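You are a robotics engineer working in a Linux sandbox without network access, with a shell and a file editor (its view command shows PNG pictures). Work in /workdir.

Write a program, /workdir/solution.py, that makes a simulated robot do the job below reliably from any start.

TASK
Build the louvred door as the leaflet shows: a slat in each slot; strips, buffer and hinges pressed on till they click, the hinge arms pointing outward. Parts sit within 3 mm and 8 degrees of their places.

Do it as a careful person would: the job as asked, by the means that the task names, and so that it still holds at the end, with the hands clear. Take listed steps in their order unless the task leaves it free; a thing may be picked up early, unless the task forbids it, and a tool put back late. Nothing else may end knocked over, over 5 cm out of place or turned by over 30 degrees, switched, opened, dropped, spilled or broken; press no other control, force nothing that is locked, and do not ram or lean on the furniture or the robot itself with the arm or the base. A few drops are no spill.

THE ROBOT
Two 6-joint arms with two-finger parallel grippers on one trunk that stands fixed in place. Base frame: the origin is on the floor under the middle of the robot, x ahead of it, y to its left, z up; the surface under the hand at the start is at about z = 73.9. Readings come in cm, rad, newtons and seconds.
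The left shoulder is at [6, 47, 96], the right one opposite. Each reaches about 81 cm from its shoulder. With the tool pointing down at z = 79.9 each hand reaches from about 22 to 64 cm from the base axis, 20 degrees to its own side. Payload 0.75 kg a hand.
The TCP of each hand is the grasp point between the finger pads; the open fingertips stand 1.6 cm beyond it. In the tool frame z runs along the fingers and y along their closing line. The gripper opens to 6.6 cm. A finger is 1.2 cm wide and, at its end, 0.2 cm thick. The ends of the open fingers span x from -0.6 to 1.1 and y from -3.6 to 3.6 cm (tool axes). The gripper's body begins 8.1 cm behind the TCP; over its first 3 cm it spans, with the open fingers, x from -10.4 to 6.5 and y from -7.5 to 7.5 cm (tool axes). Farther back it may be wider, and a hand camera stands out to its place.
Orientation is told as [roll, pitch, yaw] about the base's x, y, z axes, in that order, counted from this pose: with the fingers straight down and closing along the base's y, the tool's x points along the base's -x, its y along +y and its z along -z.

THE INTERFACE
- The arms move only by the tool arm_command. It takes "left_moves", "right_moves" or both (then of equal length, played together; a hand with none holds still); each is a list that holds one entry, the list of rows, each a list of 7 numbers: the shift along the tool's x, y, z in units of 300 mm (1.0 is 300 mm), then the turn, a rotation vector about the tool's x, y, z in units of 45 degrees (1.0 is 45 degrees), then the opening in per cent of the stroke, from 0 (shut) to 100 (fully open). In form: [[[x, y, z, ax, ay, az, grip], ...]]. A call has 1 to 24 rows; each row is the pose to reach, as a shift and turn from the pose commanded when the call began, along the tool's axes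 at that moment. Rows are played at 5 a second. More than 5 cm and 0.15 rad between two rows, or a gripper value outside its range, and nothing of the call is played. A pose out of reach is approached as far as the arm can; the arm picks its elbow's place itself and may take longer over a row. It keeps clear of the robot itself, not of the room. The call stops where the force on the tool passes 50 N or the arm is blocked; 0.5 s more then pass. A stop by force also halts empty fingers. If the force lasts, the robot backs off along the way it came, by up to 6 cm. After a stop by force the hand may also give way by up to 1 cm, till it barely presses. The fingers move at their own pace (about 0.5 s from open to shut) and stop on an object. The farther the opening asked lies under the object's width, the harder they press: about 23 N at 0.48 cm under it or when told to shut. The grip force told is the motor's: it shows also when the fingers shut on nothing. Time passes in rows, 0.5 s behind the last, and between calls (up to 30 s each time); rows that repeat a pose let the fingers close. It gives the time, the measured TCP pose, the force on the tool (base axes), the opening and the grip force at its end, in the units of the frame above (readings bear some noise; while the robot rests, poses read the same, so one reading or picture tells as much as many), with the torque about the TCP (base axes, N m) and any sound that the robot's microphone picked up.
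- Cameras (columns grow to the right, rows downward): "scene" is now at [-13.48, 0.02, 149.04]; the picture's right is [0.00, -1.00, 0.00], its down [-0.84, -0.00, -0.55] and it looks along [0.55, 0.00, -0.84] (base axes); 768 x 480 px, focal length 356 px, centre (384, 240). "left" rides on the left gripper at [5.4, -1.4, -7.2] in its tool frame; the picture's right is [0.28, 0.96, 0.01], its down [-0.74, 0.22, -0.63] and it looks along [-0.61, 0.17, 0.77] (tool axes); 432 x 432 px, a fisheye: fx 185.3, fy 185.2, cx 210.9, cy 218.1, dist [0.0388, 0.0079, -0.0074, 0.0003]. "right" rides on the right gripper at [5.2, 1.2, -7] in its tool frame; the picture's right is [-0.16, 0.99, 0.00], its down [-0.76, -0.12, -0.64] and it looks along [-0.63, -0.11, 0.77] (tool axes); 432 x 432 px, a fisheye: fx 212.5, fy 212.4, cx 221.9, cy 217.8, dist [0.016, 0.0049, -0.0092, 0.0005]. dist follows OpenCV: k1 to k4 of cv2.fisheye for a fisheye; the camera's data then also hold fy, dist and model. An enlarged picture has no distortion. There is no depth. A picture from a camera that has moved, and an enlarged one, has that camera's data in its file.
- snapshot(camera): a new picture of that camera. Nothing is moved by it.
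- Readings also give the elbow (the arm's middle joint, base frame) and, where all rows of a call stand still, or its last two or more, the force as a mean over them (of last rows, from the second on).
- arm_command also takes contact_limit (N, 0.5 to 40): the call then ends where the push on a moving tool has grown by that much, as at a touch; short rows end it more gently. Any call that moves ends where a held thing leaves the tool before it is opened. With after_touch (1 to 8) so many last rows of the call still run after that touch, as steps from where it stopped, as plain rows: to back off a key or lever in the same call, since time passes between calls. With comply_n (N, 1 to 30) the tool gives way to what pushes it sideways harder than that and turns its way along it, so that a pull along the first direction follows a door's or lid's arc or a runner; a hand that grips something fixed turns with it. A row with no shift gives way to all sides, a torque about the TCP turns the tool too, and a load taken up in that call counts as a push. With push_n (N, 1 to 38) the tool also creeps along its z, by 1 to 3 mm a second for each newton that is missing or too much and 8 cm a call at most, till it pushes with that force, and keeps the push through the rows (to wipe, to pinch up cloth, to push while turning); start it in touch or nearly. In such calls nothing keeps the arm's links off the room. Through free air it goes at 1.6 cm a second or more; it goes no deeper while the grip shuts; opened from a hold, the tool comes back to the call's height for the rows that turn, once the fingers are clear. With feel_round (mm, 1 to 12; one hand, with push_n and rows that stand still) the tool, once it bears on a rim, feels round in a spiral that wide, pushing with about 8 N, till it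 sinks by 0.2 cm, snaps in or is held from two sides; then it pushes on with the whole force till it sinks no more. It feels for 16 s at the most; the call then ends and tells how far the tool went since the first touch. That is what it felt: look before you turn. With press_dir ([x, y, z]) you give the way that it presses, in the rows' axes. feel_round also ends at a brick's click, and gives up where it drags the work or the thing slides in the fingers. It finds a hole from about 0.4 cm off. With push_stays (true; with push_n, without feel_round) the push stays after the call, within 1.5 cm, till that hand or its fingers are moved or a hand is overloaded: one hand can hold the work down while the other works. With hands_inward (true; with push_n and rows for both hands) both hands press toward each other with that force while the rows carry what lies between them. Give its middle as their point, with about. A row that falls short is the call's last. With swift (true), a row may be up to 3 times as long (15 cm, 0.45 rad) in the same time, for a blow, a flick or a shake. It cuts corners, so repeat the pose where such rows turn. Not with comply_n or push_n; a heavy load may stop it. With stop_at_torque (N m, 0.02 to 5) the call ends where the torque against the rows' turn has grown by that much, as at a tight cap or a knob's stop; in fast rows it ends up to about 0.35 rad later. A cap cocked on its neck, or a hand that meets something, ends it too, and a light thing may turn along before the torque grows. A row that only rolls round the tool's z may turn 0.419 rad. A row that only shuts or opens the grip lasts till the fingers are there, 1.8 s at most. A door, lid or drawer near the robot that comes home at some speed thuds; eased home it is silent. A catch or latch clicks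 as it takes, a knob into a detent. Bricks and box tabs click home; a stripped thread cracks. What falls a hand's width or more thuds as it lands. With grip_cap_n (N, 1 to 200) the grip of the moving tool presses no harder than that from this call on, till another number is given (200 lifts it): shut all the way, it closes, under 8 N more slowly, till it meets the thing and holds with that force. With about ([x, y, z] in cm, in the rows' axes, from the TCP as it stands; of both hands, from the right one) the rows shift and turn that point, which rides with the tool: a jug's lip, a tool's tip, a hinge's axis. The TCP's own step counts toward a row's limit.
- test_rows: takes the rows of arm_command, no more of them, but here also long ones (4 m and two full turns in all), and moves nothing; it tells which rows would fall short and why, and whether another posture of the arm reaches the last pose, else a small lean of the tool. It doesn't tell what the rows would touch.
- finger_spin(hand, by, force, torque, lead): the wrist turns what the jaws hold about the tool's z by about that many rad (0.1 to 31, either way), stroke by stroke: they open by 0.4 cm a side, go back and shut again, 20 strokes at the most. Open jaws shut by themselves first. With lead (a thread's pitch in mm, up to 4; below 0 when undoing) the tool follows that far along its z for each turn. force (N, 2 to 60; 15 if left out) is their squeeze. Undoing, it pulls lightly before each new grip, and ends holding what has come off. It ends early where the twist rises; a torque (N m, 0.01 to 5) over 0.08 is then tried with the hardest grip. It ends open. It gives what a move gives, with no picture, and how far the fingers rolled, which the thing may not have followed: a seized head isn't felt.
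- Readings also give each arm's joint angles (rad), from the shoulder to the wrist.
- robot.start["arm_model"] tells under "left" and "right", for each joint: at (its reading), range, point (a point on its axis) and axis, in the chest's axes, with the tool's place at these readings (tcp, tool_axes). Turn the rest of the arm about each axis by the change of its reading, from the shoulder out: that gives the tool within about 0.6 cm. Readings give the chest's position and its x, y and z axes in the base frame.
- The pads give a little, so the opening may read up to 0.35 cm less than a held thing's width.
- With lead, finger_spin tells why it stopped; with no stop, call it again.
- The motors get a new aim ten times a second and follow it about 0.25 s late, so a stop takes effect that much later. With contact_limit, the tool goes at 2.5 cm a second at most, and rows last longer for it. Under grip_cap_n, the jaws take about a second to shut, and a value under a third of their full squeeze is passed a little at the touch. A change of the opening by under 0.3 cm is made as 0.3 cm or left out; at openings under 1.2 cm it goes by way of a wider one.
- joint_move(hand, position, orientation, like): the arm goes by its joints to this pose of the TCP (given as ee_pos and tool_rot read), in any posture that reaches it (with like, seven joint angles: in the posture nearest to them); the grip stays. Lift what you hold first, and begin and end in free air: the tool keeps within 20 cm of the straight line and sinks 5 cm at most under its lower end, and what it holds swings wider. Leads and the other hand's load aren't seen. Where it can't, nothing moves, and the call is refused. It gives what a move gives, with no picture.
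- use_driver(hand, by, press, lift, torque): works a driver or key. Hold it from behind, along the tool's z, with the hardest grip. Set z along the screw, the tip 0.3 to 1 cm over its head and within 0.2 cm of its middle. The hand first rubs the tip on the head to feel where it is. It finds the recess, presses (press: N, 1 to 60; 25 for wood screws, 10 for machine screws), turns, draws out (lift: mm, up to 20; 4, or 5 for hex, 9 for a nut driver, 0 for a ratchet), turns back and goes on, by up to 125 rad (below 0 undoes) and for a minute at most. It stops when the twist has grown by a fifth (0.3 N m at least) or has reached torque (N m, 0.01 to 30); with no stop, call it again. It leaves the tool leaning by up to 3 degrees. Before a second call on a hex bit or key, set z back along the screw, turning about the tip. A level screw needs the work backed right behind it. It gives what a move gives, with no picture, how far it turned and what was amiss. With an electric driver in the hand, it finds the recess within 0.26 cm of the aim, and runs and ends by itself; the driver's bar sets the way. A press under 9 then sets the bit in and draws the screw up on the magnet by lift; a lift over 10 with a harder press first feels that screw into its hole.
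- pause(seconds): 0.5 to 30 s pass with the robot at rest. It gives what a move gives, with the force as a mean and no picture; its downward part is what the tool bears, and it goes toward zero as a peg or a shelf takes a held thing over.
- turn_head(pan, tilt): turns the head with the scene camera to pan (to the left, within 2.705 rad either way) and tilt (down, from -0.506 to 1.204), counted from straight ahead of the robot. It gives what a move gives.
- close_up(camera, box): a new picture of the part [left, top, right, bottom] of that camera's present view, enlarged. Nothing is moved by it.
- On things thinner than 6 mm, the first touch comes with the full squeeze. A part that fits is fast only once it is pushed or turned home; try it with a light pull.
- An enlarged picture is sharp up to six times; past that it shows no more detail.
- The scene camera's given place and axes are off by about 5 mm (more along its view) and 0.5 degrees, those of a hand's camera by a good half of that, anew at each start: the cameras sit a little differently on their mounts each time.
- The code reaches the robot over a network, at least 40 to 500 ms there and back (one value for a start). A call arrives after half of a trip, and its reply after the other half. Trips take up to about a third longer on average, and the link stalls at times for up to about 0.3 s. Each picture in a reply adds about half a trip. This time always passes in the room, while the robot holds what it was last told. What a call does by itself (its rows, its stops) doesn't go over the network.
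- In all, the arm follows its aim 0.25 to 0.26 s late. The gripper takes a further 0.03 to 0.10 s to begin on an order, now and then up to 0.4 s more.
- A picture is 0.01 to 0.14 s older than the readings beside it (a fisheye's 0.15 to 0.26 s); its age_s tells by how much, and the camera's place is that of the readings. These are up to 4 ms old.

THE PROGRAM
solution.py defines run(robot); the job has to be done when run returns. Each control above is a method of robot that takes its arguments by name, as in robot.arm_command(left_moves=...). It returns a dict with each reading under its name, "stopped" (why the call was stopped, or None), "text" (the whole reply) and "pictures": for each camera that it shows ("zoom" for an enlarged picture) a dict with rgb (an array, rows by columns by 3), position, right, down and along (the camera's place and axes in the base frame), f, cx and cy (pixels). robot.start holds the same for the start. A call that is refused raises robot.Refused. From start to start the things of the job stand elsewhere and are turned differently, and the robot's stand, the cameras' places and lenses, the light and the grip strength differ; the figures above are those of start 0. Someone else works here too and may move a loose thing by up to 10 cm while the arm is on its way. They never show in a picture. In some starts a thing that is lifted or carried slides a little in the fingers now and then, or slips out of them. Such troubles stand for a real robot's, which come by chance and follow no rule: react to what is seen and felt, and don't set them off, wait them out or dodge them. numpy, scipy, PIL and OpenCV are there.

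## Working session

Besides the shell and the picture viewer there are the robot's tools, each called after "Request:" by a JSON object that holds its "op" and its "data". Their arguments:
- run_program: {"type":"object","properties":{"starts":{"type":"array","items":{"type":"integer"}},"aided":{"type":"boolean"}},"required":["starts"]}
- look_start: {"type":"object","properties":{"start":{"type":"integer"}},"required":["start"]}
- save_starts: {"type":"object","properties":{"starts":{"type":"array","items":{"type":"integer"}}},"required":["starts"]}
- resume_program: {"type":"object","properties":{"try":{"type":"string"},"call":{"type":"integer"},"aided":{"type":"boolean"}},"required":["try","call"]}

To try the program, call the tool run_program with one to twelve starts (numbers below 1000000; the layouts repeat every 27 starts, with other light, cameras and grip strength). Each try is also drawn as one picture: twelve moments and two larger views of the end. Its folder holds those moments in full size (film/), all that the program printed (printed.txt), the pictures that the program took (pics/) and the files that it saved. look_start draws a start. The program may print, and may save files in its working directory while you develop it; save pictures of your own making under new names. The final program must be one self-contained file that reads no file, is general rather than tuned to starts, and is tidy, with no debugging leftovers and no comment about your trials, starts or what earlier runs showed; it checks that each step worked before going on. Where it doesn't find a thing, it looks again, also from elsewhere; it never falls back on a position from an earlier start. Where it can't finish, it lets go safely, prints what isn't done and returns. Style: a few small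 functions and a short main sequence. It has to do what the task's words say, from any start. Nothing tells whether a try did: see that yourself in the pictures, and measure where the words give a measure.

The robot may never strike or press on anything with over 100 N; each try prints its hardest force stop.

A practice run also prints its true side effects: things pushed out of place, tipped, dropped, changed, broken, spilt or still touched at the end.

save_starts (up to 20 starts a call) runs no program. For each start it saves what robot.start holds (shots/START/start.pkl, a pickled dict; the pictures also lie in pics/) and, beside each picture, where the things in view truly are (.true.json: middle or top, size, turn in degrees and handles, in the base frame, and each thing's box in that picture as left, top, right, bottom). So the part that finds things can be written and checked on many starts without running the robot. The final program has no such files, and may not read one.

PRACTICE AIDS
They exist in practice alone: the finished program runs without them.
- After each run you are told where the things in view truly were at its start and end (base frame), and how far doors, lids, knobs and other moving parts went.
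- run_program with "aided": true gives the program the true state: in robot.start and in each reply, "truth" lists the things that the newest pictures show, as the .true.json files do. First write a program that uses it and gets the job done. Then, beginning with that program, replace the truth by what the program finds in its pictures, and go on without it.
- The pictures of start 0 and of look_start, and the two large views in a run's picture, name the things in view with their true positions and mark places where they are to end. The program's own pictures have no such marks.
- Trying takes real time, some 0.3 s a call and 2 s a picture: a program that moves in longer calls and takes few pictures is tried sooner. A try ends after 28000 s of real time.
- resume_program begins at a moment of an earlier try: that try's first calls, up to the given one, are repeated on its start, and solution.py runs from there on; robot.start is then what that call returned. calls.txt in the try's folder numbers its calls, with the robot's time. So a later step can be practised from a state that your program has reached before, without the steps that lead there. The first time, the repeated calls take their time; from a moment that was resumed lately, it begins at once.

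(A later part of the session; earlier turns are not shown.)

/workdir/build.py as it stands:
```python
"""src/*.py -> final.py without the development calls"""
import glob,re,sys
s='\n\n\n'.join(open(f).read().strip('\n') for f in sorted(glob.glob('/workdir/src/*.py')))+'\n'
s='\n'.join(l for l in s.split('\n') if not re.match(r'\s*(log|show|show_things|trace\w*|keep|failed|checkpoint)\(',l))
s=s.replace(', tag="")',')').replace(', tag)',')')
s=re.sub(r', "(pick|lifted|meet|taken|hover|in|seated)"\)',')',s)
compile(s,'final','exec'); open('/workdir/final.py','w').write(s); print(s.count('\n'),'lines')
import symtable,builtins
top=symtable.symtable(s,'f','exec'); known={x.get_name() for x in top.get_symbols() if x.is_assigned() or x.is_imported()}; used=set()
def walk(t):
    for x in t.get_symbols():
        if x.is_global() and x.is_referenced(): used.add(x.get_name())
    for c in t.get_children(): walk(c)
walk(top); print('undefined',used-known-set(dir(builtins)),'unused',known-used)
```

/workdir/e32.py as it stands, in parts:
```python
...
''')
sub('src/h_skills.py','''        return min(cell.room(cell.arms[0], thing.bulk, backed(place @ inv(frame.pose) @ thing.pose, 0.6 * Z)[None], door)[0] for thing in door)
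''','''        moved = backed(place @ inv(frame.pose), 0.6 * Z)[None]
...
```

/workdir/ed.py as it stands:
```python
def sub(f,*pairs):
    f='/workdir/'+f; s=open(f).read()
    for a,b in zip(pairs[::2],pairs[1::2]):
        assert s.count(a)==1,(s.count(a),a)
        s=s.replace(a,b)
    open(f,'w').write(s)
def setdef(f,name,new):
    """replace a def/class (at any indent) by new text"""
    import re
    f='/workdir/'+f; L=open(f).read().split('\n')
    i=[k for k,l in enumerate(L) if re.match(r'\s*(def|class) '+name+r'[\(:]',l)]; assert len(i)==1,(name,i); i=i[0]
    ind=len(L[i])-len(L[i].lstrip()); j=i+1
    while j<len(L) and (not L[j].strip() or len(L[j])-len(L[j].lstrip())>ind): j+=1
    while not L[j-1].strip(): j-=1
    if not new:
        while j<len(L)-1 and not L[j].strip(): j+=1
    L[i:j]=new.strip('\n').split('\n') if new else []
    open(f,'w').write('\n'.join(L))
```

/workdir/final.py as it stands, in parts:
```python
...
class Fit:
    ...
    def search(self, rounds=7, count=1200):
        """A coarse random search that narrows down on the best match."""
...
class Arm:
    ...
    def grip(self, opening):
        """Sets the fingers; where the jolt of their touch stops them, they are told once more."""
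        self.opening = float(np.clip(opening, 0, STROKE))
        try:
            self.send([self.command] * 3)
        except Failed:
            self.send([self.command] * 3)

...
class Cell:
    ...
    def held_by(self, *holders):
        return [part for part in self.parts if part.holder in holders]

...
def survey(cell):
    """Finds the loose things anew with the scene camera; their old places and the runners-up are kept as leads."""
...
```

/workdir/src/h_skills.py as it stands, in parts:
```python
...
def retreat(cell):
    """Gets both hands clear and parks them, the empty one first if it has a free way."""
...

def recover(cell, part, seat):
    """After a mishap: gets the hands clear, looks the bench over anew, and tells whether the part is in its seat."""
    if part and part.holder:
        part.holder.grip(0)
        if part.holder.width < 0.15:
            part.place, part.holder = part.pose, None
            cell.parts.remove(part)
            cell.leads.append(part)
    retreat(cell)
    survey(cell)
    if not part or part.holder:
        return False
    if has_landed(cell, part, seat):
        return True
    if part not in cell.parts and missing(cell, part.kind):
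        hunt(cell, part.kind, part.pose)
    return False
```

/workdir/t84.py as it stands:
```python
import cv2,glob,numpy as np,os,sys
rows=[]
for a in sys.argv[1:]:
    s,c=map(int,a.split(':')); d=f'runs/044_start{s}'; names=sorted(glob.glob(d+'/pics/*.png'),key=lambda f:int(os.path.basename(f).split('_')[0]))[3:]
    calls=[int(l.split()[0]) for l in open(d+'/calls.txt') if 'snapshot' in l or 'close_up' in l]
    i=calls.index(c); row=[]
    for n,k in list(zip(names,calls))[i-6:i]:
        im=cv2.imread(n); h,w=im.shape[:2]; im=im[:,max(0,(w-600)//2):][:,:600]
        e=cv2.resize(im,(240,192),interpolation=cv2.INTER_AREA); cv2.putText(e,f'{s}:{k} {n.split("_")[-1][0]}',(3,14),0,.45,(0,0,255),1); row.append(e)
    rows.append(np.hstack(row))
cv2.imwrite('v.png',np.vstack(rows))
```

View /workdir/v.png

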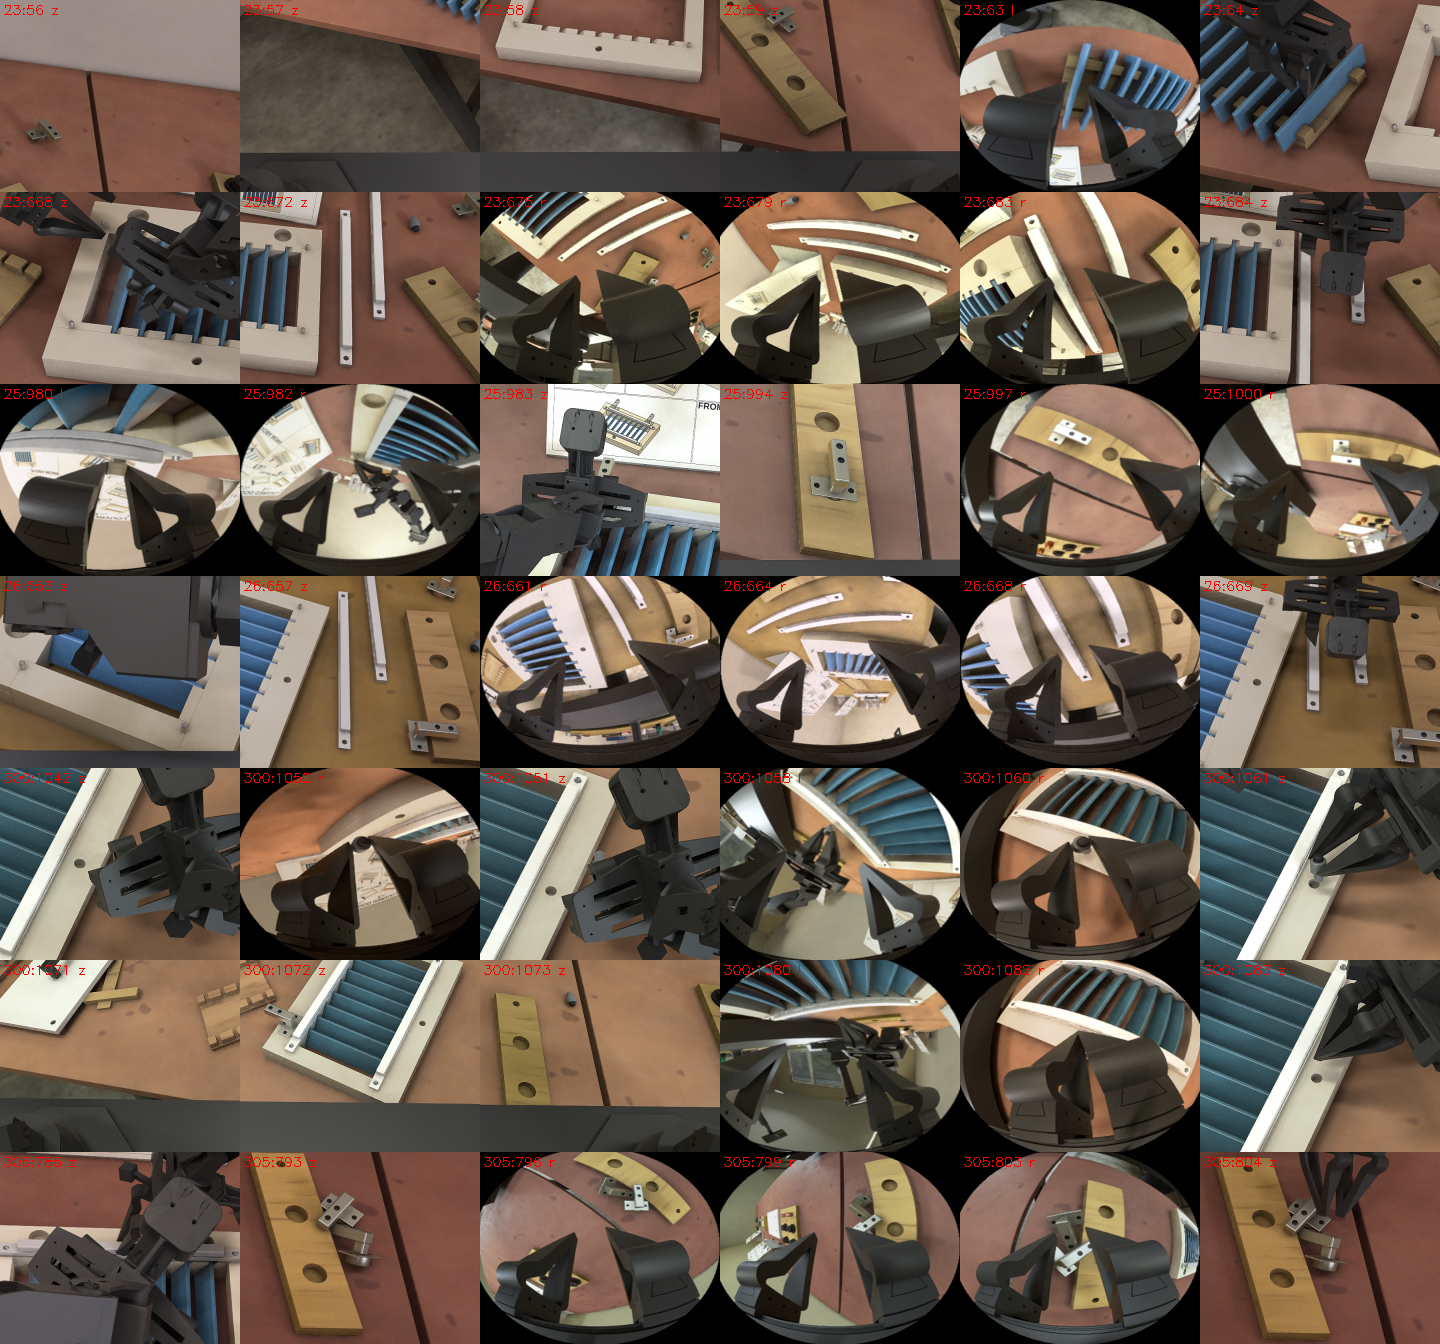

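```bash
cd /workdir
cat > e33.py <<'E'
from ed import *
sub('src/h_skills.py','''def recover(cell, part, seat):
    """After a mishap: gets the hands clear, looks the bench over anew, and tells whether the part is in its seat."""
    if part and part.holder:
        part.holder.grip(0)
        if part.holder.width < 0.15:
            part.place, part.holder = part.pose, None
            cell.parts.remove(part)
            cell.leads.append(part)
    retreat(cell)
    survey(cell)
''','''def check_grips(cell):
    """A part that is no longer between its fingers becomes a lead for the search."""
    for part in cell.held_by(*cell.arms):
        part.holder.grip(0)
        if part.holder.width < 0.15:
            part.place, part.holder = part.pose, None
            cell.parts.remove(part)
            cell.leads.append(part)


def recover(cell, part, seat):
    """After a mishap: gets the hands clear, looks the bench over anew, and tells whether the part is in its seat."""
    check_grips(cell)
    retreat(cell)
    check_grips(cell)
    survey(cell)
''')
E
python e33.py && cp sol_dev.py solution.py
```

```text
(no output)
```

Request:
{"op": "run_program", "data": {"starts": [47,48,49,50,51,52,53,76,79,327], "aided": true}}

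```text
start 47: the program ran to its end; ended at 1743 s after 1139 calls; force stops 0; side effects: none; picture: runs/045_start47/film.png
truly, at the start (base frame, cm): door frame middle [46.3, -10.4, 76.2], turned -97.0 degrees; louvre slat middle [55.6, 32.8, 76.4], turned 83.0 degrees; louvre slat middle [55.4, 29.9, 76.4], turned 84.0 degrees; louvre slat middle [55.2, 26.9, 76.4], turned 84.0 degrees; louvre slat middle [55.0, 24.0, 76.4], turned 84.0 degrees; louvre slat middle [54.8, 21.1, 76.4], turned 83.0 degrees; louvre slat middle [54.6, 18.2, 76.4], turned 83.0 degrees; louvre slat middle [54.4, 15.2, 76.4], turned 84.0 degrees; louvre slat middle [54.2, 12.3, 76.4], turned 83.0 degrees; cover strip middle [46.6, -30.7, 74.8], turned -9.0 degrees; cover strip middle [55.0, -37.4, 74.8], turned -7.0 degrees; door hinge middle [40.7, -47.6, 76.0], turned -171.0 degrees; door hinge middle [33.3, -50.2, 76.0], turned -65.0 degrees; door buffer middle [74.7, -33.6, 74.8], turned 132.0 degrees; slat rack middle [54.9, 22.6, 75.0], turned -94.0 degrees; hinge holder middle [52.8, -54.9, 74.9], turned -102.0 degrees
truly, at the end (base frame, cm): door frame middle [43.9, -12.5, 76.2], turned -83.0 degrees; louvre slat middle [42.6, -2.3, 75.8], turned 97.0 degrees; louvre slat middle [43.0, -5.2, 75.8], turned 97.0 degrees; louvre slat middle [43.3, -8.1, 75.8], turned 97.0 degrees; louvre slat middle [43.6, -11.1, 75.8], turned 97.0 degrees; louvre slat middle [44.0, -14.0, 75.8], turned 97.0 degrees; louvre slat middle [44.3, -16.9, 75.8], turned 97.0 degrees; louvre slat middle [44.7, -19.8, 75.8], turned 97.0 degrees; louvre slat middle [45.0, -22.7, 75.8], turned 97.0 degrees; cover strip middle [36.3, -13.3, 78.2], turned -83.0 degrees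; cover strip middle [51.5, -11.6, 78.2], turned 97.0 degrees; door hinge middle [54.3, -0.9, 78.3], turned -81.0 degrees; door hinge middle [56.7, -21.3, 78.3], turned -83.0 degrees; door buffer middle [33.9, -13.6, 77.7], turned -170.0 degrees; corner post middle [47.3, 73.4, 81.8], turned -100.0 degrees
The door is built.
real 1634 cpu 171

start 48: the program ran to its end; ended at 1760 s after 975 calls; force stops 0; side effects: none; picture: runs/045_start48/film.png
truly, at the start (base frame, cm): door frame middle [52.5, 2.2, 76.9], turned 172.0 degrees; louvre slat middle [62.9, 43.3, 77.1], turned 85.0 degrees; louvre slat middle [62.6, 40.2, 77.1], turned 85.0 degrees; louvre slat middle [62.3, 37.1, 77.1], turned 85.0 degrees; louvre slat middle [62.0, 34.0, 77.1], turned 85.0 degrees; louvre slat middle [61.7, 30.9, 77.1], turned 85.0 degrees; louvre slat middle [61.4, 27.9, 77.1], turned 85.0 degrees; louvre slat middle [61.2, 24.8, 77.1], turned 85.0 degrees; louvre slat middle [60.9, 21.7, 77.1], turned 85.0 degrees; cover strip middle [49.1, -16.1, 75.4], turned -5.0 degrees; cover strip middle [50.7, -27.2, 75.4], turned -12.0 degrees; door hinge middle [43.5, -42.2, 76.7], turned 109.0 degrees; door hinge middle [32.7, -41.9, 76.0], turned 84.0 degrees; door buffer middle [60.4, -46.2, 75.4], turned -45.0 degrees; hinge holder middle [43.5, -35.3, 78.2], turned 78.0 degrees
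truly, at the end (base frame, cm): door frame middle [52.6, 2.3, 76.9], turned 172.0 degrees; louvre slat middle [63.2, 0.9, 76.5], turned 172.0 degrees; louvre slat middle [60.2, 1.3, 76.5], turned 172.0 degrees; louvre slat middle [57.1, 1.7, 76.5], turned 172.0 degrees; louvre slat middle [54.0, 2.1, 76.5], turned 172.0 degrees; louvre slat middle [51.0, 2.6, 76.5], turned 172.0 degrees; louvre slat middle [47.9, 3.0, 76.5], turned 172.0 degrees; louvre slat middle [44.8, 3.4, 76.5], turned 172.0 degrees; louvre slat middle [41.8, 3.8, 76.5], turned 172.0 degrees; cover strip middle [53.7, 10.3, 78.9], turned 172.0 degrees; cover strip middle [51.4, -5.6, 78.9], turned -8.0 degrees; door hinge middle [61.6, -11.4, 79.1], turned 173.0 degrees; door hinge middle [40.1, -8.3, 79.1], turned 172.0 degrees; door buffer middle [54.1, 12.9, 78.5], turned 31.0 degrees; plinth clip middle [40.0, -72.0, 76.8], turned -102.0 degrees; hinge holder middle [43.5, -35.3, 78.2], turned 78.0 degrees
The door is built.
real 1537 cpu 163

start 49: the program ran to its end; ended at 1762 s after 1074 calls; force stops 0; side effects: none; picture: runs/045_start49/film.png
truly, at the start (base frame, cm): door frame middle [42.7, 6.9, 76.0], turned -106.0 degrees; louvre slat middle [56.5, 47.8, 76.2], turned 76.0 degrees; louvre slat middle [55.5, 44.8, 76.2], turned 76.0 degrees; louvre slat middle [54.5, 41.9, 76.2], turned 76.0 degrees; louvre slat middle [53.5, 38.9, 76.2], turned 76.0 degrees; louvre slat middle [52.5, 36.0, 76.2], turned 76.0 degrees; louvre slat middle [51.5, 33.0, 76.2], turned 76.0 degrees; louvre slat middle [50.6, 30.0, 76.2], turned 76.0 degrees; louvre slat middle [49.6, 27.1, 76.2], turned 76.0 degrees; cover strip middle [37.4, -15.1, 74.5], turned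 154.0 degrees; cover strip middle [32.9, -22.2, 74.5], turned -17.0 degrees; door hinge middle [38.1, -37.6, 75.8], turned -106.0 degrees; door hinge middle [25.6, -36.0, 75.8], turned -4.0 degrees; door buffer middle [56.6, -7.8, 74.5], turned -39.0 degrees; slat rack middle [53.0, 37.4, 74.8], turned -108.0 degrees; hinge holder middle [32.7, -29.2, 74.6], turned 76.0 degrees
truly, at the end (base frame, cm): door frame middle [40.8, 7.7, 76.0], turned -122.0 degrees; louvre slat middle [46.7, 16.9, 75.6], turned -122.0 degrees; louvre slat middle [45.0, 14.3, 75.6], turned -122.0 degrees; louvre slat middle [43.3, 11.7, 75.6], turned -122.0 degrees; louvre slat middle [41.6, 9.1, 75.6], turned 58.0 degrees; louvre slat middle [39.9, 6.5, 75.6], turned 58.0 degrees; louvre slat middle [38.2, 3.8, 75.6], turned 58.0 degrees; louvre slat middle [36.6, 1.2, 75.6], turned 58.0 degrees; louvre slat middle [34.9, -1.4, 75.6], turned 58.0 degrees; cover strip middle [34.0, 12.1, 78.1], turned -122.0 degrees; cover strip middle [47.7, 3.4, 78.1], turned 58.0 degrees; door hinge middle [45.5, -8.1, 78.2], turned -123.0 degrees; door hinge middle [57.1, 10.3, 78.2], turned -123.0 degrees; door buffer middle [31.8, 13.5, 77.6], turned -56.0 degrees; plinth clip middle [27.9, -66.0, 75.8], turned -104.0 degrees; leg plate middle [34.2, -67.6, 75.6], turned -104.0 degrees
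772 F right arm stopped: stopped in row 7 (rig
The door is built.
real 1642 cpu 194

start 50: the program ran to its end; ended at 1676 s after 1132 calls; force stops 0; side effects: none; picture: runs/045_start50/film.png
truly, at the start (base frame, cm): door frame middle [48.5, -1.1, 77.0], turned -98.0 degrees; louvre slat middle [58.8, 42.9, 77.2], turned 62.0 degrees; louvre slat middle [57.4, 40.2, 77.2], turned 62.0 degrees; louvre slat middle [55.9, 37.5, 77.2], turned 62.0 degrees; louvre slat middle [54.5, 34.7, 77.2], turned 62.0 degrees; louvre slat middle [53.1, 32.0, 77.2], turned 62.0 degrees; louvre slat middle [51.6, 29.3, 77.2], turned 62.0 degrees; louvre slat middle [50.2, 26.6, 77.2], turned 62.0 degrees; louvre slat middle [48.8, 23.9, 77.2], turned 62.0 degrees; cover strip middle [58.8, -28.9, 75.6], turned 171.0 degrees; cover strip middle [50.7, -22.6, 75.6], turned 172.0 degrees; door hinge middle [44.9, -42.7, 76.9], turned 31.0 degrees; door hinge middle [64.7, -46.1, 76.9], turned 109.0 degrees; door buffer middle [62.6, -35.9, 75.6], turned -97.0 degrees; hinge holder middle [38.2, -39.7, 75.7], turned -68.0 degrees; slat rack middle [53.8, 33.4, 75.8], turned -118.0 degrees
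truly, at the end (base frame, cm): door frame middle [48.6, -0.9, 77.0], turned -99.0 degrees; louvre slat middle [50.2, 9.7, 76.6], turned 81.0 degrees; louvre slat middle [49.8, 6.6, 76.6], turned 81.0 degrees; louvre slat middle [49.2, 3.6, 76.6], turned 81.0 degrees; louvre slat middle [48.9, 0.5, 76.6], turned 81.0 degrees; louvre slat middle [48.3, -2.5, 76.6], turned 81.0 degrees; louvre slat middle [47.9, -5.5, 76.6], turned 81.0 degrees; louvre slat middle [47.3, -8.5, 76.6], turned 81.0 degrees; louvre slat middle [46.9, -11.6, 76.6], turned 81.0 degrees; cover strip middle [56.4, -2.2, 79.1], turned -99.0 degrees; cover strip middle [40.7, 0.3, 79.1], turned -99.0 degrees; door hinge middle [62.3, 7.8, 79.2], turned -100.0 degrees; door hinge middle [59.0, -13.4, 79.2], turned -98.0 degrees; door buffer middle [38.2, 0.7, 78.6], turned -168.0 degrees; hinge holder middle [38.2, -39.7, 75.7], turned -68.0 degrees; plinth clip middle [37.4, -75.8, 77.0], turned -103.0 degrees
The door is built.
real 1547 cpu 178

start 51: the program ran to its end; ended at 1427 s after 1001 calls; force stops 0; side effects: none; picture: runs/045_start51/film.png
truly, at the start (base frame, cm): door frame middle [48.0, -4.2, 75.4], turned 178.0 degrees; louvre slat middle [54.4, 34.9, 75.6], turned 99.0 degrees; louvre slat middle [54.8, 32.1, 75.6], turned 99.0 degrees; louvre slat middle [55.2, 29.2, 75.6], turned 99.0 degrees; louvre slat middle [55.6, 26.4, 75.6], turned 99.0 degrees; louvre slat middle [56.1, 23.6, 75.6], turned 99.0 degrees; louvre slat middle [56.5, 20.8, 75.6], turned 99.0 degrees; louvre slat middle [56.9, 18.0, 75.6], turned 99.0 degrees; louvre slat middle [57.3, 15.2, 75.6], turned 99.0 degrees; cover strip middle [45.1, -20.8, 74.0], turned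 -7.0 degrees; cover strip middle [41.5, -29.5, 74.0], turned -13.0 degrees; door hinge middle [45.9, -48.1, 74.6], turned -134.0 degrees; door hinge middle [26.5, -32.9, 74.6], turned 25.0 degrees; door buffer middle [34.7, -44.4, 74.0], turned -138.0 degrees; slat rack middle [55.9, 25.0, 74.2], turned -81.0 degrees
truly, at the end (base frame, cm): door frame middle [48.2, -8.1, 75.4], turned -166.0 degrees; louvre slat middle [57.8, -5.7, 75.0], turned -166.0 degrees; louvre slat middle [55.0, -6.4, 75.0], turned -166.0 degrees; louvre slat middle [52.3, -7.1, 75.0], turned -166.0 degrees; louvre slat middle [49.5, -7.8, 75.0], turned -166.0 degrees; louvre slat middle [46.8, -8.4, 75.0], turned -166.0 degrees; louvre slat middle [44.0, -9.2, 75.0], turned -166.0 degrees; louvre slat middle [41.3, -9.9, 75.0], turned -166.0 degrees; louvre slat middle [38.5, -10.6, 75.0], turned -166.0 degrees; cover strip middle [46.4, -0.9, 77.3], turned 14.0 degrees; cover strip middle [50.0, -15.2, 77.3], turned -166.0 degrees; door hinge middle [41.3, -21.5, 77.4], turned -165.0 degrees; door hinge middle [60.7, -16.6, 77.4], turned -164.0 degrees; door buffer middle [45.8, 1.4, 76.9], turned -12.0 degrees; corner post middle [45.3, 76.9, 81.1], turned -91.0 degrees; hinge holder middle [42.7, -37.9, 74.1], turned -94.0 degrees
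The door is built.
real 1471 cpu 234

start 52: the program ran to its end; ended at 2235 s after 1147 calls; force stops 0; side effects: none; picture: runs/045_start52/film.png
truly, at the start (base frame, cm): door frame middle [51.0, -3.4, 76.5], turned -102.0 degrees; louvre slat middle [65.3, 39.9, 76.7], turned 61.0 degrees; louvre slat middle [63.8, 37.3, 76.7], turned 61.0 degrees; louvre slat middle [62.4, 34.7, 76.7], turned 61.0 degrees; louvre slat middle [60.9, 32.1, 76.7], turned 61.0 degrees; louvre slat middle [59.4, 29.5, 76.7], turned 61.0 degrees; louvre slat middle [58.0, 26.9, 76.7], turned 61.0 degrees; louvre slat middle [56.5, 24.2, 76.7], turned 61.0 degrees; louvre slat middle [55.0, 21.6, 76.7], turned 61.0 degrees; cover strip middle [47.3, -23.5, 75.1], turned -13.0 degrees; cover strip middle [45.3, -27.9, 75.1], turned -7.0 degrees; door hinge middle [69.1, -39.4, 75.6], turned -101.0 degrees; door hinge middle [30.9, -36.3, 77.0], turned -101.0 degrees; door buffer middle [51.2, -39.5, 75.1], turned 131.0 degrees; hinge holder middle [35.2, -37.2, 75.2], turned -101.0 degrees; slat rack middle [60.2, 30.8, 75.3], turned -119.0 degrees
truly, at the end (base frame, cm): door frame middle [51.2, -3.5, 76.5], turned -101.0 degrees; louvre slat middle [53.1, 6.8, 76.1], turned 79.0 degrees; louvre slat middle [52.6, 3.9, 76.1], turned 79.0 degrees; louvre slat middle [52.0, 0.9, 76.1], turned 79.0 degrees; louvre slat middle [51.4, -2.0, 76.1], turned 79.0 degrees; louvre slat middle [50.9, -5.0, 76.1], turned 79.0 degrees; louvre slat middle [50.2, -7.9, 76.1], turned 79.0 degrees; louvre slat middle [49.6, -10.8, 76.1], turned 79.0 degrees; louvre slat middle [49.1, -13.8, 76.1], turned 79.0 degrees; cover strip middle [43.5, -2.0, 78.5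], turned 79.0 degrees; cover strip middle [58.8, -5.0, 78.5], turned 79.0 degrees; door hinge middle [64.9, 4.6, 78.7], turned -100.0 degrees; door hinge middle [60.9, -16.0, 78.7], turned -97.0 degrees; door buffer middle [41.1, -1.5, 78.1], turned -170.0 degrees; plinth clip middle [34.4, -72.3, 76.5], turned -104.0 degrees; hinge holder middle [35.2, -37.1, 75.2], turned -101.0 degrees
The door is built.
real 1924 cpu 168

start 53: the program ran to its end; ended at 1638 s after 1094 calls; force stops 0; side effects: none; picture: runs/045_start53/film.png
truly, at the start (base frame, cm): door frame middle [39.2, -4.9, 75.5], turned -5.0 degrees; louvre slat middle [51.8, 41.6, 75.7], turned 86.0 degrees; louvre slat middle [51.9, 38.3, 75.7], turned 89.0 degrees; louvre slat middle [51.9, 35.1, 75.7], turned 86.0 degrees; louvre slat middle [51.9, 31.9, 75.7], turned 89.0 degrees; louvre slat middle [52.0, 28.7, 75.7], turned 84.0 degrees; louvre slat middle [52.0, 25.4, 75.7], turned 86.0 degrees; louvre slat middle [52.0, 22.2, 75.7], turned 86.0 degrees; louvre slat middle [52.0, 19.0, 75.7], turned 84.0 degrees; cover strip middle [41.8, -21.7, 74.0], turned -8.0 degrees; cover strip middle [54.3, -28.9, 74.0], turned 175.0 degrees; door hinge middle [27.2, -32.4, 75.3], turned 173.0 degrees; door hinge middle [59.7, -43.6, 75.3], turned -122.0 degrees; door buffer middle [45.1, -45.3, 73.9], turned -142.0 degrees; hinge holder middle [37.7, -37.0, 74.0], turned -94.0 degrees; slat rack middle [51.9, 30.3, 74.2], turned -90.0 degrees
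truly, at the end (base frame, cm): door frame middle [40.7, -0.8, 75.5], turned -22.0 degrees; louvre slat middle [30.3, 3.4, 75.0], turned -22.0 degrees; louvre slat middle [33.3, 2.2, 75.0], turned 158.0 degrees; louvre slat middle [36.3, 0.9, 75.0], turned 158.0 degrees; louvre slat middle [39.3, -0.2, 75.0], turned 158.0 degrees; louvre slat middle [42.3, -1.3, 75.0], turned 158.0 degrees; louvre slat middle [45.3, -2.6, 75.0], turned 158.0 degrees; louvre slat middle [48.3, -3.7, 75.0], turned 158.0 degrees; louvre slat middle [51.3, -4.9, 75.0], turned 158.0 degrees; cover strip middle [37.7, -8.6, 77.6], turned -22.0 degrees; cover strip middle [43.8, 7.0, 77.6], turned -22.0 degrees; door hinge middle [35.0, 15.3, 77.8], turned -22.0 degrees; door hinge middle [56.0, 7.0, 77.8], turned -22.0 degrees; door buffer middle [36.7, -11.1, 77.1], turned -121.0 degrees; corner post middle [42.4, 77.8, 81.1], turned -89.0 degrees; hinge holder middle [37.7, -37.0, 74.0], turned -94.0 degrees
925 F right arm stopped: stopped in row 8 (rig
The door is built.
real 1509 cpu 182

start 76: the program ran to its end; ended at 1500 s after 1033 calls; force stops 0; side effects: none; picture: runs/045_start76/film.png
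truly, at the start (base frame, cm): door frame middle [42.7, 6.9, 76.0], turned -106.0 degrees; louvre slat middle [56.5, 47.7, 76.2], turned 76.0 degrees; louvre slat middle [55.5, 44.8, 76.2], turned 76.0 degrees; louvre slat middle [54.5, 41.8, 76.2], turned 76.0 degrees; louvre slat middle [53.5, 38.9, 76.2], turned 76.0 degrees; louvre slat middle [52.5, 35.9, 76.2], turned 76.0 degrees; louvre slat middle [51.6, 33.0, 76.2], turned 76.0 degrees; louvre slat middle [50.6, 30.0, 76.2], turned 76.0 degrees; louvre slat middle [49.6, 27.1, 76.2], turned 76.0 degrees; cover strip middle [37.4, -15.1, 74.5], turned 154.0 degrees; cover strip middle [32.9, -22.2, 74.5], turned -17.0 degrees; door hinge middle [38.1, -37.6, 75.8], turned -106.0 degrees; door hinge middle [25.5, -36.1, 75.8], turned -4.0 degrees; door buffer middle [56.4, -8.2, 74.5], turned -39.0 degrees; hinge holder middle [32.7, -29.2, 74.6], turned 76.0 degrees; slat rack middle [53.0, 37.4, 74.8], turned -108.0 degrees
truly, at the end (base frame, cm): door frame middle [41.2, 5.8, 76.0], turned -119.0 degrees; louvre slat middle [46.6, 15.3, 75.6], turned -119.0 degrees; louvre slat middle [45.0, 12.6, 75.6], turned -119.0 degrees; louvre slat middle [43.4, 9.9, 75.6], turned -119.0 degrees; louvre slat middle [41.9, 7.2, 75.6], turned 61.0 degrees; louvre slat middle [40.4, 4.5, 75.6], turned 61.0 degrees; louvre slat middle [38.9, 1.7, 75.6], turned 61.0 degrees; louvre slat middle [37.4, -1.0, 75.6], turned 61.0 degrees; louvre slat middle [35.9, -3.7, 75.6], turned 61.0 degrees; cover strip middle [34.2, 9.8, 78.1], turned -119.0 degrees; cover strip middle [48.3, 1.9, 78.1], turned 61.0 degrees; door hinge middle [57.4, 9.2, 78.2], turned -120.0 degrees; door hinge middle [46.7, -9.7, 78.2],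 turned -118.0 degrees; door buffer middle [31.9, 11.0, 77.6], turned -148.0 degrees; plinth clip middle [27.9, -66.0, 75.8], turned -104.0 degrees; leg plate middle [34.2, -67.6, 75.6], turned -104.0 degrees
The door is built.
real 1444 cpu 174

start 79: the program ran to its end; ended at 2405 s after 1242 calls; force stops 0; side effects: none; picture: runs/045_start79/film.png
truly, at the start (base frame, cm): door frame middle [51.0, -3.4, 76.5], turned -102.0 degrees; louvre slat middle [65.3, 39.9, 76.7], turned 61.0 degrees; louvre slat middle [63.8, 37.3, 76.7], turned 61.0 degrees; louvre slat middle [62.4, 34.7, 76.7], turned 61.0 degrees; louvre slat middle [60.9, 32.1, 76.7], turned 61.0 degrees; louvre slat middle [59.4, 29.5, 76.7], turned 61.0 degrees; louvre slat middle [58.0, 26.9, 76.7], turned 61.0 degrees; louvre slat middle [56.5, 24.2, 76.7], turned 61.0 degrees; louvre slat middle [55.0, 21.6, 76.7], turned 61.0 degrees; cover strip middle [47.3, -23.5, 75.1], turned -13.0 degrees; cover strip middle [45.3, -27.9, 75.1], turned -7.0 degrees; door hinge middle [68.8, -39.2, 75.6], turned -102.0 degrees; door hinge middle [30.9, -36.3, 77.0], turned -101.0 degrees; door buffer middle [51.1, -39.6, 75.1], turned 131.0 degrees; corner post middle [61.6, 77.6, 81.6], turned -106.0 degrees; cupboard top middle [60.3, 60.2, 77.6], turned 165.0 degrees
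truly, at the end (base frame, cm): door frame middle [51.4, -3.0, 76.5], turned -102.0 degrees; louvre slat middle [53.6, 7.3, 76.1], turned 78.0 degrees; louvre slat middle [52.9, 4.4, 76.1], turned 78.0 degrees; louvre slat middle [52.4, 1.4, 76.1], turned 78.0 degrees; louvre slat middle [51.7, -1.5, 76.1], turned 78.0 degrees; louvre slat middle [51.1, -4.4, 76.1], turned 78.0 degrees; louvre slat middle [50.5, -7.4, 76.1], turned 78.0 degrees; louvre slat middle [49.8, -10.3, 76.1], turned 78.0 degrees; louvre slat middle [49.3, -13.3, 76.1], turned 78.0 degrees; cover strip middle [43.8, -1.4, 78.5], turned 78.0 degrees; cover strip middle [59.1, -4.5, 78.5], turned 78.0 degrees; door hinge middle [65.3, 4.9, 78.7], turned -102.0 degrees; door hinge middle [61.0, -15.7, 78.7], turned -102.0 degrees; door buffer middle [41.3, -0.9, 78.1], turned -175.0 degrees; plinth clip middle [34.4, -72.3, 76.5], turned -104.0 degrees; hinge holder middle [35.2, -37.1, 75.2], turned -101.0 degrees
The door is built.
real 1992 cpu 191

start 327: the program ran to its end; ended at 1695 s after 1083 calls; force stops 0; side effects: none; picture: runs/045_start327/film.png
truly, at the start (base frame, cm): door frame middle [38.6, 0.6, 77.0], turned -16.0 degrees; louvre slat middle [36.1, 35.6, 77.2], turned 81.0 degrees; louvre slat middle [37.4, 33.1, 77.2], turned 81.0 degrees; louvre slat middle [38.7, 30.6, 77.2], turned 81.0 degrees; louvre slat middle [39.9, 28.1, 77.2], turned 81.0 degrees; louvre slat middle [41.2, 25.6, 77.2], turned 81.0 degrees; louvre slat middle [42.4, 23.1, 77.2], turned 81.0 degrees; louvre slat middle [43.7, 20.5, 77.2], turned 81.0 degrees; louvre slat middle [45.0, 18.0, 77.2], turned 81.0 degrees; cover strip middle [32.3, -19.9, 75.7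], turned -10.0 degrees; cover strip middle [32.1, -27.4, 75.7], turned -21.0 degrees; door hinge middle [39.4, -45.4, 76.9], turned -50.0 degrees; door hinge middle [49.0, -40.9, 76.9], turned -166.0 degrees; door buffer middle [35.6, -15.2, 75.7], turned -98.0 degrees; hinge holder middle [29.0, -37.2, 75.7], turned -99.0 degrees; slat rack middle [40.5, 26.8, 75.9], turned -63.0 degrees
truly, at the end (base frame, cm): door frame middle [39.4, -1.5, 77.0], turned -28.0 degrees; louvre slat middle [30.7, 3.0, 76.6], turned 152.0 degrees; louvre slat middle [33.2, 1.7, 76.6], turned 152.0 degrees; louvre slat middle [35.8, 0.5, 76.6], turned 152.0 degrees; louvre slat middle [38.2, -0.9, 76.6], turned 152.0 degrees; louvre slat middle [40.7, -2.1, 76.6], turned 152.0 degrees; louvre slat middle [43.2, -3.5, 76.6], turned 152.0 degrees; louvre slat middle [45.7, -4.8, 76.6], turned 152.0 degrees; louvre slat middle [48.2, -6.1, 76.6], turned 152.0 degrees; cover strip middle [36.1, -8.0, 78.9], turned -28.0 degrees; cover strip middle [42.8, 5.0, 78.9], turned -27.0 degrees; door hinge middle [53.3, 3.9, 79.0], turned -27.0 degrees; door hinge middle [35.9, 12.9, 79.0], turned -27.0 degrees; door buffer middle [35.0, -10.1, 78.5], turned -79.0 degrees; hinge holder middle [29.0, -37.2, 75.7], turned -99.0 degrees; plinth clip middle [27.4, -74.3, 77.0], turned -99.0 degrees
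The door is built.
real 1565 cpu 181
```

```bash
cd /workdir && cp bak/final_044.py solution.py && python build.py && wc -l final.py && diff final.py bak/final_044.py; du -sh runs; ls runs | tail -30
```

```text
1989 lines
undefined set() unused {'run'}
1989 final.py
1901,1903c1901,1903
< def check_grips(cell):
<     """A part that is no longer between its fingers becomes a lead for the search."""
<     for part in cell.held_by(*cell.arms):
---
> def recover(cell, part, seat):
>     """After a mishap: gets the hands clear, looks the bench over anew, and tells whether the part is in its seat."""
>     if part and part.holder:
1909,1913d1908
< 
< 
< def recover(cell, part, seat):
<     """After a mishap: gets the hands clear, looks the bench over anew, and tells whether the part is in its seat."""
<     check_grips(cell)
1915d1909
<     check_grips(cell)
8.9G	runs
043_start270
043_start271
043_start278
043_start281
043_start282
043_start284
043_start285
043_start286
043_start287
043_start288
044_start20
044_start21
044_start22
044_start23
044_start24
044_start25
044_start26
044_start300
044_start305
044_start309
045_start327
045_start47
045_start48
045_start49
045_start50
045_start51
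045_start52
045_start53
045_start76
045_start79
```

```bash
cd /workdir; cat lg.sh; for d in runs/045_*; do echo "== $d"; grep -n -i -E "mishap|trouble|stopped|again|not " $d/printed.txt | head -12; done
```

```text
# lg.sh RUN from to [width]
awk -v a=$2 -v b=$3 '$1>=a && $1<=b' runs/$1/log.txt | grep -v "  truth" | sed -E 's/ +/ /g; s/\b0\.([0-9])/.\1/g; s/\[ /[/g' | cut -c1-${4:-170}
== runs/045_start327
== runs/045_start47
== runs/045_start48
== runs/045_start49
1:772 F right arm stopped: stopped in row 7 (rig
== runs/045_start50
== runs/045_start51
== runs/045_start52
== runs/045_start53
1:925 F right arm stopped: stopped in row 8 (rig
== runs/045_start76
== runs/045_start79
```

```bash
cd /workdir && ls runs | cut -c1-3 | uniq -c; ls runs/045_start52 | head -20; df -h /workdir | tail -1
```

```text
      1 002
      1 003
      1 005
      1 006
      3 007
     12 008
      3 009
      2 010
      1 011
      2 012
      2 013
      1 014
      2 015
      2 016
      2 017
      1 018
      6 021
     10 022
      6 023
      1 024
      6 025
      3 026
     10 027
     10 028
      1 029
      1 030
      6 031
      5 032
     10 033
     12 034
      3 035
     10 036
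     10 037
     10 038
     10 039
      8 040
      8 041
      3 042
     10 043
     10 044
     10 045
calls.txt
cell1056.pkl
cell130.pkl
cell203.pkl
cell275.pkl
cell349.pkl
cell422.pkl
cell499.pkl
cell57.pkl
cell573.pkl
cell677.pkl
cell737.pkl
cell800.pkl
cell977.pkl
f0057_survey.jpg
f0062_pick.jpg
f0071_lifted.jpg
f0081_meet.jpg
f0092_taken.jpg
f0104_hover.jpg
/dev/vda        252G   11G   71G  14% /
```

```bash
cd /workdir && sh lg.sh 045_start49 745 790 200; echo ======; sh lg.sh 045_start53 900 940 200; grep -n "^ *772\b" runs/045_start49/calls.txt | cut -c1-600; grep -n "^ *925\b" runs/045_start53/calls.txt | cut -c1-600
```

```text
 745 look in [.76] 193/276 45/57 155/181 w69 | 163/200 79/89 177/220 w75 like .67 [.01 .05 -.02 .02 .01 -.01] [.02 -.02 .02 -0. 0. .01]
 745 misfit .53 .07 [.01 .057 .475 .003 -.007 .001]
 745 press 7.6 7.07 False [0. 0. 0.]
 746 press 15.96 21.15 False [.005 -.072 -.362]
 747 TEXT ['heard: snap'] ['heard']
 747 press 22.8 22.67 True [-.021 -.07 -.384]
 748 eased [-.7, -1.4, 9.3] [.106 -.064 -.382]
 750 ===== hinge 10
 761 find hinge 1 ['*74', '74', '73', '73'] [37.4 -36.7 75. ]
 761 pick right w1.6 at [0. 4. 2.3] z[0. -.7 -.7] x[-0. -.7 .7] 6.41 0 [0. 0. 0.]
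 766 look pick [.73] 138/182 157/220 w71 like .95 [-.05 .03 .07 .01 -0. 0. ]
 770 err 0 [.057 -.044 .112 0. .009 .002] 1.39
 771 closed 1.6 1.6
 772 TEXT ['stopped in row 7 (right hand): the held thing left the tool; the commanded pose is now the measured one'] []
 772 FAILED the right arm stopped: stopped in row 7 (right hand): the held thing left the tool; the commanded pose is now the measured one
 782 frame [.29, .53, .67, .7] 1.04 [43.918 7.126 77.361 -0. -0. -1.801]
 782 find racked slat 0 ['14', '10', '9']
 782 find hinge 4 ['*65', '*65', '43', '35', '33', '32', '31'] [26.2 -37.2 75.5] [42.3 -38.9 75.6]
 782 find buffer 3 ['*66', '*35', '*34', '34', '29', '25'] [57.3 -7. 74.7] [68.3 -6.6 74.7] [29.3 -67.2 74.7]
 782 find holder 1 ['*68', '66', '62', '51'] [32.3 -28.5 74.7]
 790 find hinge 1 ['*70', '69', '69', '55'] [26.4 -37.5 75.1]
 790 pick right w1.6 at [0. 4. 2.3] z[0. -.5 -.9] x[-0. -.9 .5] 6.75 0 [0. 0. 0.]
======
 900 ===== hinge 11
 913 find hinge 1 ['*76', '76', '52', '49'] [58.4 -42.3 74.2]
 913 pick right w1.7 at [0. 0. 2.4] z[0. -0. -1.] x[-0. 1. -0.] 11.33 0 [0. 0. 0.]
 919 look pick [.76] 121/154 168/224 w74 like .98 [-.09 .05 .1 -.01 -0. -0. ]
 923 err 0 [-.143 .022 -.083 -.005 -.004 -.002] 1.28
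 924 closed 1.62 1.7
 925 TEXT ['stopped in row 8 (right hand): the held thing left the tool; the commanded pose is now the measured one'] []
 925 FAILED the right arm stopped: stopped in row 8 (right hand): the held thing left the tool; the commanded pose is now the measured one
 936 frame [.39, .45, .58, .61, .62] 1.07 [40.364 -.615 76.728 0. 0. -.377]
 936 find racked slat 0 ['12', '9', '6']
 936 find hinge 3 ['*65', '48', '44', '38', '36', '36'] [59.2 -46.1 76.2]
 936 find buffer 3 ['*78', '32', '31', '31', '29', '28'] [45.4 -45.2 73.9]
 936 find holder 1 ['*77', '65', '65', '65'] [37.8 -36.8 73.9]
772:772 1228.3 s arm_command
925:925 1367.8 s arm_command
```

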